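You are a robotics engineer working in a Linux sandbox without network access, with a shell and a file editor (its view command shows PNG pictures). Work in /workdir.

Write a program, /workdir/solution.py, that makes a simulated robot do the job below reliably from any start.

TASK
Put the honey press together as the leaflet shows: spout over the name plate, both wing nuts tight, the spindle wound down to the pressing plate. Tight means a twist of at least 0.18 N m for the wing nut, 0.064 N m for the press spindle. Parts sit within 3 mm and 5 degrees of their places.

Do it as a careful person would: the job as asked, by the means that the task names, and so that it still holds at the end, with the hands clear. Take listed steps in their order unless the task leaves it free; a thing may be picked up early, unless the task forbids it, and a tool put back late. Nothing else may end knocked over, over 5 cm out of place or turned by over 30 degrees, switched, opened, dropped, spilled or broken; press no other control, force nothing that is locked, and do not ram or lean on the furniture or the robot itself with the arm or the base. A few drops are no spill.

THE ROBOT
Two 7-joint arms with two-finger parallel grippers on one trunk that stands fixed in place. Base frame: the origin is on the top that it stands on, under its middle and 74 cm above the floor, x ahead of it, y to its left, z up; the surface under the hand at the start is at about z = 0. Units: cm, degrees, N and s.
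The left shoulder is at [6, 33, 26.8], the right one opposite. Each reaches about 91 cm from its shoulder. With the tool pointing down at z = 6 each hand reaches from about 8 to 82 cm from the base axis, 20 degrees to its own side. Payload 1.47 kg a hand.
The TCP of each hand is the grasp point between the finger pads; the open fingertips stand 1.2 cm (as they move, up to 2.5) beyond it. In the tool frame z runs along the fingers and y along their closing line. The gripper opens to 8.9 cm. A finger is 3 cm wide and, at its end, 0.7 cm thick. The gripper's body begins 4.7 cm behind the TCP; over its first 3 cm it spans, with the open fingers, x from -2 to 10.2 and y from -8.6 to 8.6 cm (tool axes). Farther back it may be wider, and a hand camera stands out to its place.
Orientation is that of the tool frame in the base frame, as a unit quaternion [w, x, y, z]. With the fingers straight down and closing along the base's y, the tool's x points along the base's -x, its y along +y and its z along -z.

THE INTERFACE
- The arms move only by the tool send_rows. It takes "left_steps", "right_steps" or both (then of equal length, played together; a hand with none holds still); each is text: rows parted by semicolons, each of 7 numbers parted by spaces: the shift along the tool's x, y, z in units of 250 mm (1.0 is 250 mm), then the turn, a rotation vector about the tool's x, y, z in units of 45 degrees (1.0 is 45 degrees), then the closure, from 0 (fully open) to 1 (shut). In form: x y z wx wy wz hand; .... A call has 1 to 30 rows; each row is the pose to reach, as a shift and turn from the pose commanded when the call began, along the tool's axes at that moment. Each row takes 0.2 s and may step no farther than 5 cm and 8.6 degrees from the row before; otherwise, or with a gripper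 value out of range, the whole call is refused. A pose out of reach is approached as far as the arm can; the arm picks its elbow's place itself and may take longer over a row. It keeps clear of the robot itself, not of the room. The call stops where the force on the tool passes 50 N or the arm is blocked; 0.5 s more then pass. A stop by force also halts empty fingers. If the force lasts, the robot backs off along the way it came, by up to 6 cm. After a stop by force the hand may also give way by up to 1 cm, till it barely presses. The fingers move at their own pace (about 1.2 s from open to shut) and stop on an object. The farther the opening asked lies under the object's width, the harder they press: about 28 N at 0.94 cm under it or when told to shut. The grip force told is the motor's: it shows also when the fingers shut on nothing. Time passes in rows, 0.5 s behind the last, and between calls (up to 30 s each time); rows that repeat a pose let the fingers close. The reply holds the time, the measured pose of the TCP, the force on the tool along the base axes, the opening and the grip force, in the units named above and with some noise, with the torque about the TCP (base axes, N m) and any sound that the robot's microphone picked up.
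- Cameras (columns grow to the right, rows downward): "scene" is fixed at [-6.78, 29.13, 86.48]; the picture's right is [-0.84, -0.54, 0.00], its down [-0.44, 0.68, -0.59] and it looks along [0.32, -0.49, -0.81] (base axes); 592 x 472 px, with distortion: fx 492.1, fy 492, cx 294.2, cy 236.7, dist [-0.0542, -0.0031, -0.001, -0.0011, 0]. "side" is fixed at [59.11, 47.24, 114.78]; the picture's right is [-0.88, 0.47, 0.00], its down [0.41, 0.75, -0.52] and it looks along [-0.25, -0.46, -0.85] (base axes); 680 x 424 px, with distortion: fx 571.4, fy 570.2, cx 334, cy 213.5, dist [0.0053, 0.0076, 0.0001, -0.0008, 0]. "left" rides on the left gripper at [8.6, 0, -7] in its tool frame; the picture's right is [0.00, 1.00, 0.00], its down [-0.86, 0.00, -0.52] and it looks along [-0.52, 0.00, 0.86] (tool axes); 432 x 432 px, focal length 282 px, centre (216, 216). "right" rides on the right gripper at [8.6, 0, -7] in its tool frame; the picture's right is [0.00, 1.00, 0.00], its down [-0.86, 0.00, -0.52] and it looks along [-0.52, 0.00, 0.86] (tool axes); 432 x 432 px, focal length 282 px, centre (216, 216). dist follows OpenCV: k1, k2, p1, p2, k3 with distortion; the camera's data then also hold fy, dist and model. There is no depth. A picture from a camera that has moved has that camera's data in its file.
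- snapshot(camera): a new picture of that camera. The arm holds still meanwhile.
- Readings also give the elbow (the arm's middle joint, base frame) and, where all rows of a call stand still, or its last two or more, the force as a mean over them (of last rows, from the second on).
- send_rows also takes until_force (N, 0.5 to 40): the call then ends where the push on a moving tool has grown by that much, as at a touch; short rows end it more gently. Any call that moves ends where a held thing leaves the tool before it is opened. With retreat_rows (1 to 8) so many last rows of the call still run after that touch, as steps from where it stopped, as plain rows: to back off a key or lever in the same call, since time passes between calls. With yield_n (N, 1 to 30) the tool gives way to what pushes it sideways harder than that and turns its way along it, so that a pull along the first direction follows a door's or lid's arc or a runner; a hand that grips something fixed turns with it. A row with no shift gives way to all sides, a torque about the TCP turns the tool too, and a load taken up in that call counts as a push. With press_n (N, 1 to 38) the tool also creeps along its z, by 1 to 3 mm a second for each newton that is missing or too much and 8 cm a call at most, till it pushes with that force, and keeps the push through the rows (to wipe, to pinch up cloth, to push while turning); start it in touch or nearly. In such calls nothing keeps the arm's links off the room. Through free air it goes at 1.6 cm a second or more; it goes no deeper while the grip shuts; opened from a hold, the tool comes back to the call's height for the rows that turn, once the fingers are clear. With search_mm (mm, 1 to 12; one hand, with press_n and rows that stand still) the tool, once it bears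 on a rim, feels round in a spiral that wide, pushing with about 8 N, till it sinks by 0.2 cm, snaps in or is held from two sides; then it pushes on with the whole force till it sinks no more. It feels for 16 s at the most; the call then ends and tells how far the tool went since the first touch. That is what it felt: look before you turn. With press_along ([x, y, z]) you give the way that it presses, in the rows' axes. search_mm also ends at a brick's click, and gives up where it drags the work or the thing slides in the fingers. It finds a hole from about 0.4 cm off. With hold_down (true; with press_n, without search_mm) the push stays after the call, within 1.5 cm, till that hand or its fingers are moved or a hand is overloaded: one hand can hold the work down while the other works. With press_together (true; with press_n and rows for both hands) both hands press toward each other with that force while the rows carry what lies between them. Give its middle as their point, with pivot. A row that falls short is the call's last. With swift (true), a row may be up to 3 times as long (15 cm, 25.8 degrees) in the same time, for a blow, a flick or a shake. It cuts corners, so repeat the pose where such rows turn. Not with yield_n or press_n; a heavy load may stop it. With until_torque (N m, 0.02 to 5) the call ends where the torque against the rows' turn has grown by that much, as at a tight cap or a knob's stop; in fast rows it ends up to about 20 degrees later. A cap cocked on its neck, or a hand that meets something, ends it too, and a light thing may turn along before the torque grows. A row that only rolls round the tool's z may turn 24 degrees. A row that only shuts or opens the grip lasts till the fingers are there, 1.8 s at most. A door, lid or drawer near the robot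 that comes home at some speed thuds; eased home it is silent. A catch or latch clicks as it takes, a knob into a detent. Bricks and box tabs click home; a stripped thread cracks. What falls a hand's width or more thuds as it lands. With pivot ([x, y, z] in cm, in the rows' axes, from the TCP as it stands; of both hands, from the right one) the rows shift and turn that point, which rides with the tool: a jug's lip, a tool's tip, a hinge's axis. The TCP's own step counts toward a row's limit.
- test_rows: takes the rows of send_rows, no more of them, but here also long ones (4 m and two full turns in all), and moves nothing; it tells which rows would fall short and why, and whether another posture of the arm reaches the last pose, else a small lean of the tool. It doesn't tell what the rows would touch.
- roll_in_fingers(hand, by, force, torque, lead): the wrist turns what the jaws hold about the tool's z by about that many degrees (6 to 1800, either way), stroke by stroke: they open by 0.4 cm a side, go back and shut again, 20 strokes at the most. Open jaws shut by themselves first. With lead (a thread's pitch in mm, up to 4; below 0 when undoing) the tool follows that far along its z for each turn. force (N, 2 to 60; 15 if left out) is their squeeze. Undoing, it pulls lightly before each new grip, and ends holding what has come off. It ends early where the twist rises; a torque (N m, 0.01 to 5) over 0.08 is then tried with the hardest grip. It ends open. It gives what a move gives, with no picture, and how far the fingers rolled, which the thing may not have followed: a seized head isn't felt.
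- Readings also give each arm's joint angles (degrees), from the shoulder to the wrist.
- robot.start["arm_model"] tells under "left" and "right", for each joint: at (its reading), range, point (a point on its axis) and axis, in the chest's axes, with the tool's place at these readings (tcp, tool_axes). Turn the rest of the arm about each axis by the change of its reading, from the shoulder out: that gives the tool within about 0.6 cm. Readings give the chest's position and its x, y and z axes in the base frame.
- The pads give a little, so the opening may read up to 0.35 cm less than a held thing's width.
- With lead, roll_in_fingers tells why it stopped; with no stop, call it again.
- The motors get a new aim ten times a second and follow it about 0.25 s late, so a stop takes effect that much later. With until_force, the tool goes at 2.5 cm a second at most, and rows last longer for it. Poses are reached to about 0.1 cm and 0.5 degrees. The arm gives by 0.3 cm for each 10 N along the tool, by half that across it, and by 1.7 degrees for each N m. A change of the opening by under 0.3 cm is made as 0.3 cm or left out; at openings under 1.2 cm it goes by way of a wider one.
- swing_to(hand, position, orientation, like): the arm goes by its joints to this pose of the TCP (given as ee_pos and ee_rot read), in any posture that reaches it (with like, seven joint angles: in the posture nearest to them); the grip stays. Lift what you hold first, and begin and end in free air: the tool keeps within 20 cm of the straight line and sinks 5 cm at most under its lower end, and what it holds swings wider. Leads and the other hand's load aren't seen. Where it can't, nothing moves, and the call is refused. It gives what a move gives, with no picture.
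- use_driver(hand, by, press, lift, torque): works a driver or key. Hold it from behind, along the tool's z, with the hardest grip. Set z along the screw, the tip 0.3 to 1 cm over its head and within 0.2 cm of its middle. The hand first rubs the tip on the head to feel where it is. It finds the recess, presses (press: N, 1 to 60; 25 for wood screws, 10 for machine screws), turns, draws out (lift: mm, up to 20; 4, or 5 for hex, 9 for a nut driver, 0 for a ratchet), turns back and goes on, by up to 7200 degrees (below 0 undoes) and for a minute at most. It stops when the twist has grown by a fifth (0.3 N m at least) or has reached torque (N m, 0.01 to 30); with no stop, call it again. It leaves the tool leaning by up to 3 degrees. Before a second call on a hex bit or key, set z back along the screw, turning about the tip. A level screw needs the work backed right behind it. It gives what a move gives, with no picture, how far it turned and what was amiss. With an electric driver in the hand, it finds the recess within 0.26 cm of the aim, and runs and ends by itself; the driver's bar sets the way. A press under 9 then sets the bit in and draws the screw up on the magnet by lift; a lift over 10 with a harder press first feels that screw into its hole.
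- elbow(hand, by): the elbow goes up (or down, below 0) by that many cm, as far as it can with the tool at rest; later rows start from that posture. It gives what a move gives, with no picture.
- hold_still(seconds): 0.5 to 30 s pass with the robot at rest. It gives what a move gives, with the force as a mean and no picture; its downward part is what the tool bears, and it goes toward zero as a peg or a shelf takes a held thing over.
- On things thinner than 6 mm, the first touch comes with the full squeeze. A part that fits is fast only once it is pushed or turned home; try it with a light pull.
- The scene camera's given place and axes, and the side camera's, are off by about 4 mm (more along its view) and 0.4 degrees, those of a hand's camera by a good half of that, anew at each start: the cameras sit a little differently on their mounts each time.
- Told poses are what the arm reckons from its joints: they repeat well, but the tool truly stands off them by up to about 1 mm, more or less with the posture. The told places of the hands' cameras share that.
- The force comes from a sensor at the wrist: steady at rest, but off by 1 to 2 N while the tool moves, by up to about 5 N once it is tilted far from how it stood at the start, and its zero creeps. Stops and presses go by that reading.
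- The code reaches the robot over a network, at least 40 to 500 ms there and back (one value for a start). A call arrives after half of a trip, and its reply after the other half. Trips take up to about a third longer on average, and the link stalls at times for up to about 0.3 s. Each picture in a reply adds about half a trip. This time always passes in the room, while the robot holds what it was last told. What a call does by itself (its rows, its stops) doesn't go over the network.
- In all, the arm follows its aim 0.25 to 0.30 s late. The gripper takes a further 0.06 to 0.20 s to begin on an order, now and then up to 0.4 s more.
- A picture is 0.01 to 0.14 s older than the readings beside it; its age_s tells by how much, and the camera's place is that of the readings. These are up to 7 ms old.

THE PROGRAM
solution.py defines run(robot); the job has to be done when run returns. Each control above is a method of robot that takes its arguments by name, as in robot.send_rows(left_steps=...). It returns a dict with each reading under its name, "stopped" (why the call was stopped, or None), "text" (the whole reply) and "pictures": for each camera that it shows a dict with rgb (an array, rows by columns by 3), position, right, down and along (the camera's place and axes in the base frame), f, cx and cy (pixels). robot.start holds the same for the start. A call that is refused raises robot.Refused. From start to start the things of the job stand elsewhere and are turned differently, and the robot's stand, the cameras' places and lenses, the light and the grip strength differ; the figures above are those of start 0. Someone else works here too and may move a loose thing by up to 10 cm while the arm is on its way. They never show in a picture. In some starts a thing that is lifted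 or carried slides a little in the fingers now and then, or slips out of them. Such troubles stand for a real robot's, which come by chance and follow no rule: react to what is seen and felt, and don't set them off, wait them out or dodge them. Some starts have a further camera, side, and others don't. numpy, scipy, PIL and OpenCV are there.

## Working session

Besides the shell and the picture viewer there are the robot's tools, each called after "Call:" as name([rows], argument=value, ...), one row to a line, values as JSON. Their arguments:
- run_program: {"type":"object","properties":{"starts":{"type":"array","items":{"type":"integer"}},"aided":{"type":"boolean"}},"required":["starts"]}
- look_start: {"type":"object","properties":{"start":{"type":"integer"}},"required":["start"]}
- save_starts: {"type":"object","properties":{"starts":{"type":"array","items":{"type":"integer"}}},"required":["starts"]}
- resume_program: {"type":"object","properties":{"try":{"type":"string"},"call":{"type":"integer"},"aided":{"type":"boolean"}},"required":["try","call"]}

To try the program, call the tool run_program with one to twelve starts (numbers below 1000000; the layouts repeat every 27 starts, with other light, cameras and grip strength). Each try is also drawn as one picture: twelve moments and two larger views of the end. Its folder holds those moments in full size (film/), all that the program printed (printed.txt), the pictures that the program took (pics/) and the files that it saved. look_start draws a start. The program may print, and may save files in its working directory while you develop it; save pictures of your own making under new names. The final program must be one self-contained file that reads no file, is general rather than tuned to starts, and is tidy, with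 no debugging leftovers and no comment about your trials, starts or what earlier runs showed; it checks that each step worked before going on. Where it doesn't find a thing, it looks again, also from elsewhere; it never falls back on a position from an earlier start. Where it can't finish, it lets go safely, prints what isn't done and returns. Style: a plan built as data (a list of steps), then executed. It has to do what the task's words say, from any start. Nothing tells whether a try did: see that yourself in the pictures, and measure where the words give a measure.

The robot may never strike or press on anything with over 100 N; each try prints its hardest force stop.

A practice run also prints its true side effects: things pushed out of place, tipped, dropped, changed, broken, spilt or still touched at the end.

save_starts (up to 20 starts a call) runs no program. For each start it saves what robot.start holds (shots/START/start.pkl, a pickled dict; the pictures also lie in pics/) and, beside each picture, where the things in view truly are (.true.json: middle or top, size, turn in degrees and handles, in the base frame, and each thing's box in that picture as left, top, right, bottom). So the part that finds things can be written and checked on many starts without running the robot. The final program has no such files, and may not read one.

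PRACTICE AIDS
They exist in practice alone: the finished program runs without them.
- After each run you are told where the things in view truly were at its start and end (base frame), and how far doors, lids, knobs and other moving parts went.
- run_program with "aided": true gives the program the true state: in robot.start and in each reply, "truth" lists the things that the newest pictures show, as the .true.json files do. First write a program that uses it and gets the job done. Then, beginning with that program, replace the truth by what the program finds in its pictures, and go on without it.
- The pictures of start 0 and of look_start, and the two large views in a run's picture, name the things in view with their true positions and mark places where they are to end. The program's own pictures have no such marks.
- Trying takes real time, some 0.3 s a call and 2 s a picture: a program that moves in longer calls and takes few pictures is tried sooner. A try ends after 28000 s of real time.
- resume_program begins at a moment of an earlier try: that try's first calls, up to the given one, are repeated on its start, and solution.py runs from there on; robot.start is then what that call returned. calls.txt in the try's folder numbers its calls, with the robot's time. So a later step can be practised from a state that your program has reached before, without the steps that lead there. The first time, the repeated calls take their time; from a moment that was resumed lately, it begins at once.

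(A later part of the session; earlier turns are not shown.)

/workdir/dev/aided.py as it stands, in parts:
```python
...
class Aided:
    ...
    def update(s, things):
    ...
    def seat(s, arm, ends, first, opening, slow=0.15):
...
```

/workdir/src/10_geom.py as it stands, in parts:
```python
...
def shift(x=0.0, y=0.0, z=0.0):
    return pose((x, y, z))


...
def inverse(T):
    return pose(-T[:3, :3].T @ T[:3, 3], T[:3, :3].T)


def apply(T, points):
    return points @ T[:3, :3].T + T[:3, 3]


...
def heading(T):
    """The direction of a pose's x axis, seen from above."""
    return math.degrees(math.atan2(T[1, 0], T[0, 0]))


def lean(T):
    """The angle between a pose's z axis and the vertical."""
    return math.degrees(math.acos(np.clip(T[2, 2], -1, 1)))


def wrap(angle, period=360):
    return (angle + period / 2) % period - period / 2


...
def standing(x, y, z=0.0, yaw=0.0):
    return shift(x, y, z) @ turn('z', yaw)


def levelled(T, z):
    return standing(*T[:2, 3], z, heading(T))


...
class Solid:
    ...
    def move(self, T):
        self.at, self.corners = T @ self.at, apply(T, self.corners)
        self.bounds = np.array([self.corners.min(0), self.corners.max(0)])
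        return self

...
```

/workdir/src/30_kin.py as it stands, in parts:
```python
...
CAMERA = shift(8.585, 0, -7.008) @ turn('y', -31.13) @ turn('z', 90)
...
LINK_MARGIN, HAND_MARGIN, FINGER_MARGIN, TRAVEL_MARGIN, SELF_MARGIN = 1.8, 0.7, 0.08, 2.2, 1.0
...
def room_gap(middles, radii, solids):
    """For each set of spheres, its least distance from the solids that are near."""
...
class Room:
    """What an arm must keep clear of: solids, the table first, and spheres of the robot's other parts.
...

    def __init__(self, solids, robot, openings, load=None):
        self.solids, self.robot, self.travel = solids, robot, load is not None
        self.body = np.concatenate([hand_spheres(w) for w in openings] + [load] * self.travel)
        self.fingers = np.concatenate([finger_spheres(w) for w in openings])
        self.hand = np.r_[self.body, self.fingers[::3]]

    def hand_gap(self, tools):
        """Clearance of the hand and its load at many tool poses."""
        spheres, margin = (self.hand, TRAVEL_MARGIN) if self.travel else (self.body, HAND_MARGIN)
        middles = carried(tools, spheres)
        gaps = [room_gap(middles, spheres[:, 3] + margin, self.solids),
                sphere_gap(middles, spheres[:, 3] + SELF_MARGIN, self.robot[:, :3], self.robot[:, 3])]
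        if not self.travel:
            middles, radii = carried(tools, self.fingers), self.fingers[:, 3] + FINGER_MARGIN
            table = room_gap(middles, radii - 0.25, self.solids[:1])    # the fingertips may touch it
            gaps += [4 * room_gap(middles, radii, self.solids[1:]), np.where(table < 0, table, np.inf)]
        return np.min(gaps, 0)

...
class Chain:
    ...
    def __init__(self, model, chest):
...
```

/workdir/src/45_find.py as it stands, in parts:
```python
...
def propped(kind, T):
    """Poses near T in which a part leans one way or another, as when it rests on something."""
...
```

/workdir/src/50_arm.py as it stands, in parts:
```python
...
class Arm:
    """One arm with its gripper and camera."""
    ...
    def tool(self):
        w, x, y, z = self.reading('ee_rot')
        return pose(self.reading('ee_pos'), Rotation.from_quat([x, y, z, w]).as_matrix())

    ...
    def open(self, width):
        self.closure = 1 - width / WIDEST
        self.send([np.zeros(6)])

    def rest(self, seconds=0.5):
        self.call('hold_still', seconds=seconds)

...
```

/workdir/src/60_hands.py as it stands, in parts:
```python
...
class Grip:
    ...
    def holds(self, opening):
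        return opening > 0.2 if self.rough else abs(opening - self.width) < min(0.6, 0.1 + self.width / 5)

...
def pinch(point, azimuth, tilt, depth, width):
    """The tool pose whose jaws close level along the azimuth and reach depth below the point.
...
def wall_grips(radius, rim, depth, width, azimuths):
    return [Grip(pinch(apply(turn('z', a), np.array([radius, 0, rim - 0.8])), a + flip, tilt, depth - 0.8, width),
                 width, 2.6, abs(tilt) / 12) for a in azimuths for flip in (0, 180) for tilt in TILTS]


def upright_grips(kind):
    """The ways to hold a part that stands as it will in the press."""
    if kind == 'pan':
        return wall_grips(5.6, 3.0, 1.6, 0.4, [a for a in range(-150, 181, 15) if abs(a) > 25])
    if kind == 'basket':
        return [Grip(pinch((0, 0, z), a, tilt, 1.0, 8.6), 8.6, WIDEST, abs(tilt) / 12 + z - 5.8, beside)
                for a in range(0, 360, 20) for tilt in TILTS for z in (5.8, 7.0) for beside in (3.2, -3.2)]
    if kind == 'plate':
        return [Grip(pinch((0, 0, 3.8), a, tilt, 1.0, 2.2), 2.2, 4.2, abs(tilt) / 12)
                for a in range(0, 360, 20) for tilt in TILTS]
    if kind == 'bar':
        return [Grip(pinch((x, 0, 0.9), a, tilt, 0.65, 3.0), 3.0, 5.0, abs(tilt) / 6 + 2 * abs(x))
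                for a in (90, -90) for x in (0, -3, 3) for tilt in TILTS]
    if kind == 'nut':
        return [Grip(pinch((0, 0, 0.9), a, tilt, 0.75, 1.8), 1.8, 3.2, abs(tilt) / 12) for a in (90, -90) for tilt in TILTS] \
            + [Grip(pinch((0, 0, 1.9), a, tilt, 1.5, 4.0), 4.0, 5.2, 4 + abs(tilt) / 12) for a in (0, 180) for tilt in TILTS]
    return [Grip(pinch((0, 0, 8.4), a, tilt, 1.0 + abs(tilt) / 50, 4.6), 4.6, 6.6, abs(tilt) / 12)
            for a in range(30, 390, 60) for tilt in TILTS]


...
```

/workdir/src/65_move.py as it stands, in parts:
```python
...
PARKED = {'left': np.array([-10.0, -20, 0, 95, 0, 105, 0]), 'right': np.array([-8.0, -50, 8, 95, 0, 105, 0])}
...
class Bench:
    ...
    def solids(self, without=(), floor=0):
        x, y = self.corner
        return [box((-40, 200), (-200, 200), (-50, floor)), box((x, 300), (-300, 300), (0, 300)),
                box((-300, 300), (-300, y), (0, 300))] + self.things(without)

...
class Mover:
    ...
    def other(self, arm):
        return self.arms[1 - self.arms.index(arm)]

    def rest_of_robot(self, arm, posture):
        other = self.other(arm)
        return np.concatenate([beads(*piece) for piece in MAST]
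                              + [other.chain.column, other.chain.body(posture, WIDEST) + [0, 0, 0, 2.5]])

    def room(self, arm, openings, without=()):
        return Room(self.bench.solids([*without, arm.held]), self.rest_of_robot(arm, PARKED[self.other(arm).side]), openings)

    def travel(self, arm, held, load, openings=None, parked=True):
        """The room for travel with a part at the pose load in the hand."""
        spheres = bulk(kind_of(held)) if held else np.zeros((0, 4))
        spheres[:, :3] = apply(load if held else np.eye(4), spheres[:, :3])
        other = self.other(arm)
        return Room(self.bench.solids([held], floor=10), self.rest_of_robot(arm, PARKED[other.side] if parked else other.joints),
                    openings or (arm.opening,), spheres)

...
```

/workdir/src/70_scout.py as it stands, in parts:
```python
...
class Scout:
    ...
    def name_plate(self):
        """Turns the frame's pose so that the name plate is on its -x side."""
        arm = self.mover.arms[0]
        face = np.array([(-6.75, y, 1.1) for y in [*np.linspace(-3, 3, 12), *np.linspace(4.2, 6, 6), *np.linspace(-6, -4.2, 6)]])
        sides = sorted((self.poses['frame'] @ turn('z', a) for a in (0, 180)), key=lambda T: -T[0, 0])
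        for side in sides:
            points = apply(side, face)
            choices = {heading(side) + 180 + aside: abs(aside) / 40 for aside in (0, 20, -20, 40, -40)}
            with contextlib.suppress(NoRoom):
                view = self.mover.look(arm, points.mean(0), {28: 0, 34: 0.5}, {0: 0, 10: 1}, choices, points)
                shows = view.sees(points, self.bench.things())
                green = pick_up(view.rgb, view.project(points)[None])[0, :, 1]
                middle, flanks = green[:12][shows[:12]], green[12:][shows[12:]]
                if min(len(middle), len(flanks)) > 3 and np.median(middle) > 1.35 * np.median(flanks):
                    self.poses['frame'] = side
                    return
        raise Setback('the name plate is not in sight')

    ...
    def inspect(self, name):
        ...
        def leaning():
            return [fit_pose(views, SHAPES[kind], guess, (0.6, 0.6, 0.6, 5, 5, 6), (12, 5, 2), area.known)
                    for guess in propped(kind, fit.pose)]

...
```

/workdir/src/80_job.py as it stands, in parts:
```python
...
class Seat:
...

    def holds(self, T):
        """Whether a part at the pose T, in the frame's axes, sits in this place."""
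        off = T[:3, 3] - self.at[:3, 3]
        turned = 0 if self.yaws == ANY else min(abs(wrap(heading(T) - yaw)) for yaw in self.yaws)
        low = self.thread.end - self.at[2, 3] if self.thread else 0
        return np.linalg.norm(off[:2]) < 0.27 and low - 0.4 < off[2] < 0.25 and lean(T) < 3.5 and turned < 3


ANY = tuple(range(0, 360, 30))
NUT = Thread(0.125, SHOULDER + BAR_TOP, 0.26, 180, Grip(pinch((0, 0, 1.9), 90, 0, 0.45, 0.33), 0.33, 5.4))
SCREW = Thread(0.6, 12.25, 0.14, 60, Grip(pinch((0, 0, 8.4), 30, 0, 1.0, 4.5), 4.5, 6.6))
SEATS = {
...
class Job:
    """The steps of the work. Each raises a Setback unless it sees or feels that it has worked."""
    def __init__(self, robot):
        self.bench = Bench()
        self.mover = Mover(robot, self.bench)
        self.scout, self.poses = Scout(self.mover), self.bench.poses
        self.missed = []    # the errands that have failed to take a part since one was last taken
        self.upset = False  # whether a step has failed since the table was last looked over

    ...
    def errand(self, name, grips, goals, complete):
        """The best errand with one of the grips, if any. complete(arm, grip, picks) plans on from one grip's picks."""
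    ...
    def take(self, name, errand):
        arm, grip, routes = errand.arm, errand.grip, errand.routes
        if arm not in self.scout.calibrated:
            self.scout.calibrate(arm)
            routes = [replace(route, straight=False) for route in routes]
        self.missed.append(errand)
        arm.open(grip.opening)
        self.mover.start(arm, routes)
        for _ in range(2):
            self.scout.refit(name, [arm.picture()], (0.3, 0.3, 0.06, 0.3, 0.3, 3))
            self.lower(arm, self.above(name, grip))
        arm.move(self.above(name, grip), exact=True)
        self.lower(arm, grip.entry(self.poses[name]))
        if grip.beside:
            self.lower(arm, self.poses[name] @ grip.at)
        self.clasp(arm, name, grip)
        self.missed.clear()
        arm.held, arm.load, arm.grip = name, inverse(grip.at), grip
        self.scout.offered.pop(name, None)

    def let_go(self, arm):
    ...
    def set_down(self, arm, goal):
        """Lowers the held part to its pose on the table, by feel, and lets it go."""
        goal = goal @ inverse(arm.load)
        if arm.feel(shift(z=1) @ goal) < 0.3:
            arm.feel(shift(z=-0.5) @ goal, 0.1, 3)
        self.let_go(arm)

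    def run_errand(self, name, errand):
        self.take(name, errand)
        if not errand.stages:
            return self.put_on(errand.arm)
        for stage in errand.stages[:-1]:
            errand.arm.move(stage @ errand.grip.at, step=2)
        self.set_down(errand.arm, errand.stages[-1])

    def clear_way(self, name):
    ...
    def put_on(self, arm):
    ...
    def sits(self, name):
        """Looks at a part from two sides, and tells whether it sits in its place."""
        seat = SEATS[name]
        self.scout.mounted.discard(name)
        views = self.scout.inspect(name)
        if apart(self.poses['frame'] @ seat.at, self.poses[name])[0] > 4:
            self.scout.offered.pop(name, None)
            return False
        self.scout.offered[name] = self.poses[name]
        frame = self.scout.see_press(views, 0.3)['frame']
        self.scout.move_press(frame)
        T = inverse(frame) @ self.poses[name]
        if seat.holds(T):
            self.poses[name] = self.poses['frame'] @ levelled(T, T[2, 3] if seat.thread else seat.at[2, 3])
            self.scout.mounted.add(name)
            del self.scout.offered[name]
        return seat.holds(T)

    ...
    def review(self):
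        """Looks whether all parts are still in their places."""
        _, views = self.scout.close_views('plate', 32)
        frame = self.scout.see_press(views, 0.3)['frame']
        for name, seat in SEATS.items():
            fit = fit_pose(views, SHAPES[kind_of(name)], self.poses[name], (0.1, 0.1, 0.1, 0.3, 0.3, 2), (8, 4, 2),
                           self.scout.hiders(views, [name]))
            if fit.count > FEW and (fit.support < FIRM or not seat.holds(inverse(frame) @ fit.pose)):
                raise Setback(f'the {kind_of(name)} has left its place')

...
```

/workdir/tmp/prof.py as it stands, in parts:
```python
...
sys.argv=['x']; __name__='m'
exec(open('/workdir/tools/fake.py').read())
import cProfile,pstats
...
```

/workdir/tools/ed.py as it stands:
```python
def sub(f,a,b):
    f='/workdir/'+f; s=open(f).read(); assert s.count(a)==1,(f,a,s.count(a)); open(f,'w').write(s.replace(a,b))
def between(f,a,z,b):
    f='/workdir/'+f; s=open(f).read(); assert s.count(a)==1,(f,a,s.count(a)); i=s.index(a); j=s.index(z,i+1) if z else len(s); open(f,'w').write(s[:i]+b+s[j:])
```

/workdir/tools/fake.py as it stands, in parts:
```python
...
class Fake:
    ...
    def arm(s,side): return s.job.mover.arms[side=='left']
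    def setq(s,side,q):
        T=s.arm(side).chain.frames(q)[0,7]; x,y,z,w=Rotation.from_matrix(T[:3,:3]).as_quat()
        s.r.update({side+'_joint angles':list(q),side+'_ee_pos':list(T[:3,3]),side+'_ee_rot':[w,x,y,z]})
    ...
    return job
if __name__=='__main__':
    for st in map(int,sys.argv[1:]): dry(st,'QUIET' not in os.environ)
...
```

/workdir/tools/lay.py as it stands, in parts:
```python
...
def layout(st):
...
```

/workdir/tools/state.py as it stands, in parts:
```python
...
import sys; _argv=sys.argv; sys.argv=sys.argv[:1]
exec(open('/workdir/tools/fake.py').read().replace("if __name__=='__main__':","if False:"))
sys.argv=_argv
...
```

```bash
cd /workdir; cat > tmp/e.py <<'EOF'
exec(open('/workdir/tools/ed.py').read())
J='src/80_job.py'; H='src/60_hands.py'; S='src/70_scout.py'; K='src/30_kin.py'; M='src/65_move.py'
between(J,"    def holds(self, T):","ANY = tuple",'''    def holds(self, T, slack=1.0):
        """Whether a part at the pose T, in the frame's axes, sits in this place or on its thread."""
        if self.thread:
            head = apply(T, np.array([0, 0, self.thread.grip.at[2, 3] - 1.5]))
            return math.dist(head[:2], self.at[:2, 3]) < 0.9 and self.thread.end - 0.5 < T[2, 3] < self.at[2, 3] + 0.4 and lean(T) < 12
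        x, y, z = (T[:3, 3] - self.at[:3, 3]) / slack
        turned = 0 if self.yaws == ANY else min(abs(wrap(heading(T) - yaw)) for yaw in self.yaws)
        return math.hypot(x, y) < 0.27 and -0.4 < z < 0.25 and lean(T) < 3.5 * slack and turned < 3 * slack


''')
sub(J,"self.poses[name] = self.poses['frame'] @ levelled(T, T[2, 3] if seat.thread else seat.at[2, 3])",
      "level = standing(*seat.at[:2, 3], T[2, 3], heading(T)) if seat.thread else levelled(T, seat.at[2, 3])\n            self.poses[name] = self.poses['frame'] @ level")
sub(J,'''        self.missed.clear()
        arm.held, arm.load, arm.grip = name, inverse(grip.at), grip
        self.scout.offered.pop(name, None)
''','''        arm.held, arm.load, arm.grip = name, inverse(grip.at), grip
''')
sub(J,"        self.missed.append(errand)\n","")
sub(J,'''        self.take(name, errand)
        if not errand.stages:
            return self.put_on(errand.arm)
        for stage in errand.stages[:-1]:
            errand.arm.move(stage @ errand.grip.at, step=2)
        self.set_down(errand.arm, errand.stages[-1])
''','''        self.missed.append(errand)
        self.take(name, errand)
        if errand.stages:
            for stage in errand.stages[:-1]:
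                errand.arm.move(stage @ errand.grip.at, step=2)
            self.set_down(errand.arm, errand.stages[-1])
        else:
            self.put_on(errand.arm)
        self.missed.clear()
''')
sub(J,"# the errands that have failed to take a part since one was last taken","# the errands that have failed since the last one that worked")
sub(J,"Grip(pinch((0, 0, 8.4), 30, 0, 1.0, 4.5), 4.5, 6.6)","Grip(pinch((0, 0, 8.4), 30, 0, 1.0, 4.7), 4.7, 6.6)")
sub(J,"not seat.holds(inverse(frame) @ fit.pose))","not seat.holds(inverse(frame) @ fit.pose, 1.6))")
sub(H,"1.0 + abs(tilt) / 50, 4.6), 4.6, 6.6","1.0 + abs(tilt) / 50, 4.8), 4.8, 6.6")
sub(H,"rim - 0.8])), a + flip, tilt, depth - 0.8, width)","rim - 0.5])), a + flip, tilt, depth - 0.5, width)")
sub(S,"                    for guess in propped(kind, fit.pose)]","                    for guess in propped(kind, fit.pose) if kind != 'spindle' or lean(guess) > 45]")
sub(S,"for aside in (0, 20, -20, 40, -40)}","for aside in (0, 20, -20, 40, -40, 55, -55)}")
sub(S,"{28: 0, 34: 0.5}, {0: 0, 10: 1}, choices, points)","{28: 0, 22: 0.5, 34: 0.5}, {0: 0, -12: 0, 10: 9}, choices, points)")
sub(K,'''    def __init__(self, solids, robot, openings, load=None):
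        self.solids, self.robot, self.travel = solids, robot, load is not None
''','''    def __init__(self, solids, robot, openings, margin, load=None):
        self.solids, self.robot, self.margin, self.travel = solids, robot, margin, load is not None
''')
sub(K,'''        spheres, margin = (self.hand, TRAVEL_MARGIN) if self.travel else (self.body, HAND_MARGIN)
''','''        spheres = self.hand if self.travel else self.body
''')
sub(K,"room_gap(middles, spheres[:, 3] + margin, self.solids)","room_gap(middles, spheres[:, 3] + self.margin, self.solids)")
sub(M,'''        return Room(self.bench.solids([*without, arm.held]), self.rest_of_robot(arm, PARKED[self.other(arm).side]), openings)
''','''        """The room for work. A part may turn a little in the fingers, and use up half of the hand's margin."""
        return Room(self.bench.solids([*without, arm.held]), self.rest_of_robot(arm, PARKED[self.other(arm).side]),
                    openings, HAND_MARGIN / (2 if arm.held else 1))
''')
sub(M,"openings or (arm.opening,), spheres)","openings or (arm.opening,), TRAVEL_MARGIN, spheres)")
EOF
python3 tmp/e.py; cat > tmp/t.py <<'EOF'
exec(open('/workdir/tools/fake.py').read().replace("if __name__=='__main__':","if False:"))
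class Done(Exception): pass
for st in range(27):
    r=Fake(st); job=r.job=Job(r); r.true,_=layout(st); r.out=[]; r.step=''
    for a in job.mover.arms: r.setq(a.side,a.joints); a.rest(); a.move(shift(z=max(0,38-a.tool[2,3]))@a.tool)
    job.bench.corner=r.true.corner.copy(); job.poses.update(r.true.poses); job.bench.clutter=r.true.clutter
    def pic(s): raise Done
    Arm.picture=pic
    try: job.scout.name_plate()
    except Done: pass
    F=job.poses['frame']; c=(job.mover.arms[0].tool@CAMERA)[:3,3]-F[:3,3]-[-6.75,0,1]
    print(st,F[:2,3].round(),'incidence %.0f dist %.0f'%(np.degrees(np.arctan2(-c[0],c[2])),np.linalg.norm(c)),end=' | ')
EOF
OMP_NUM_THREADS=1 python3 tmp/t.py
```

```text
0 [ 33. -10.] incidence 23 dist 28 | 1 [ 33. -10.] incidence 23 dist 28 | 2 [ 33. -10.] incidence 23 dist 28 | 3 [ 33. -10.] incidence 23 dist 28 | 4 [ 33. -10.] incidence 23 dist 28 | 5 [ 33. -10.] incidence 23 dist 28 | 6 [ 33. -10.] incidence 23 dist 28 | 7 [ 33. -16.] incidence 23 dist 28 | 8 [ 33. -10.] incidence 23 dist 28 | 9 [ 33. -16.] incidence 23 dist 28 | 10 [ 28. -26.] incidence 23 dist 34 | 11 [ 33. -10.] incidence 23 dist 28 | 12 [ 28. -16.] incidence 23 dist 28 | 13 [ 28. -26.] incidence 23 dist 34 | 14 [ 28. -26.] incidence 23 dist 34 | 15 [ 33. -16.] incidence 23 dist 28 | 16 [ 33. -10.] incidence 23 dist 28 | 17 [ 33. -20.] incidence 23 dist 34 | 18 [ 33. -10.] incidence 23 dist 28 | 19 [ 33. -26.] incidence 19 dist 28 | 20 [ 33. -10.] incidence 23 dist 28 | 21 [ 33. -10.] incidence 23 dist 28 | 22 [ 33. -26.] incidence 19 dist 28 | 23 [ 28. -16.] incidence 23 dist 28 | 24 [ 33. -10.] incidence 23 dist 28 | 25 [ 33. -30.] incidence 19 dist 28 | 26 [ 33. -30.] incidence 23 dist 34 | 
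```

```bash
cd /workdir && wc -l src/*.py && ls runs | tail -20
```

```text
   215 src/10_geom.py
    64 src/20_parts.py
   317 src/30_kin.py
   152 src/40_vision.py
   117 src/45_find.py
   122 src/50_arm.py
   148 src/60_hands.py
   163 src/65_move.py
   232 src/70_scout.py
   512 src/80_job.py
    52 src/90_plan.py
  2094 total
021_start19
021_start3
021_start4
021_start5
021_start7
021_start9
022_start14
023_start1
024_start20
024_start21
024_start22
024_start23
024_start24
024_start25
024_start26
024_start54
024_start56
024_start60
024_start66
024_start70
```

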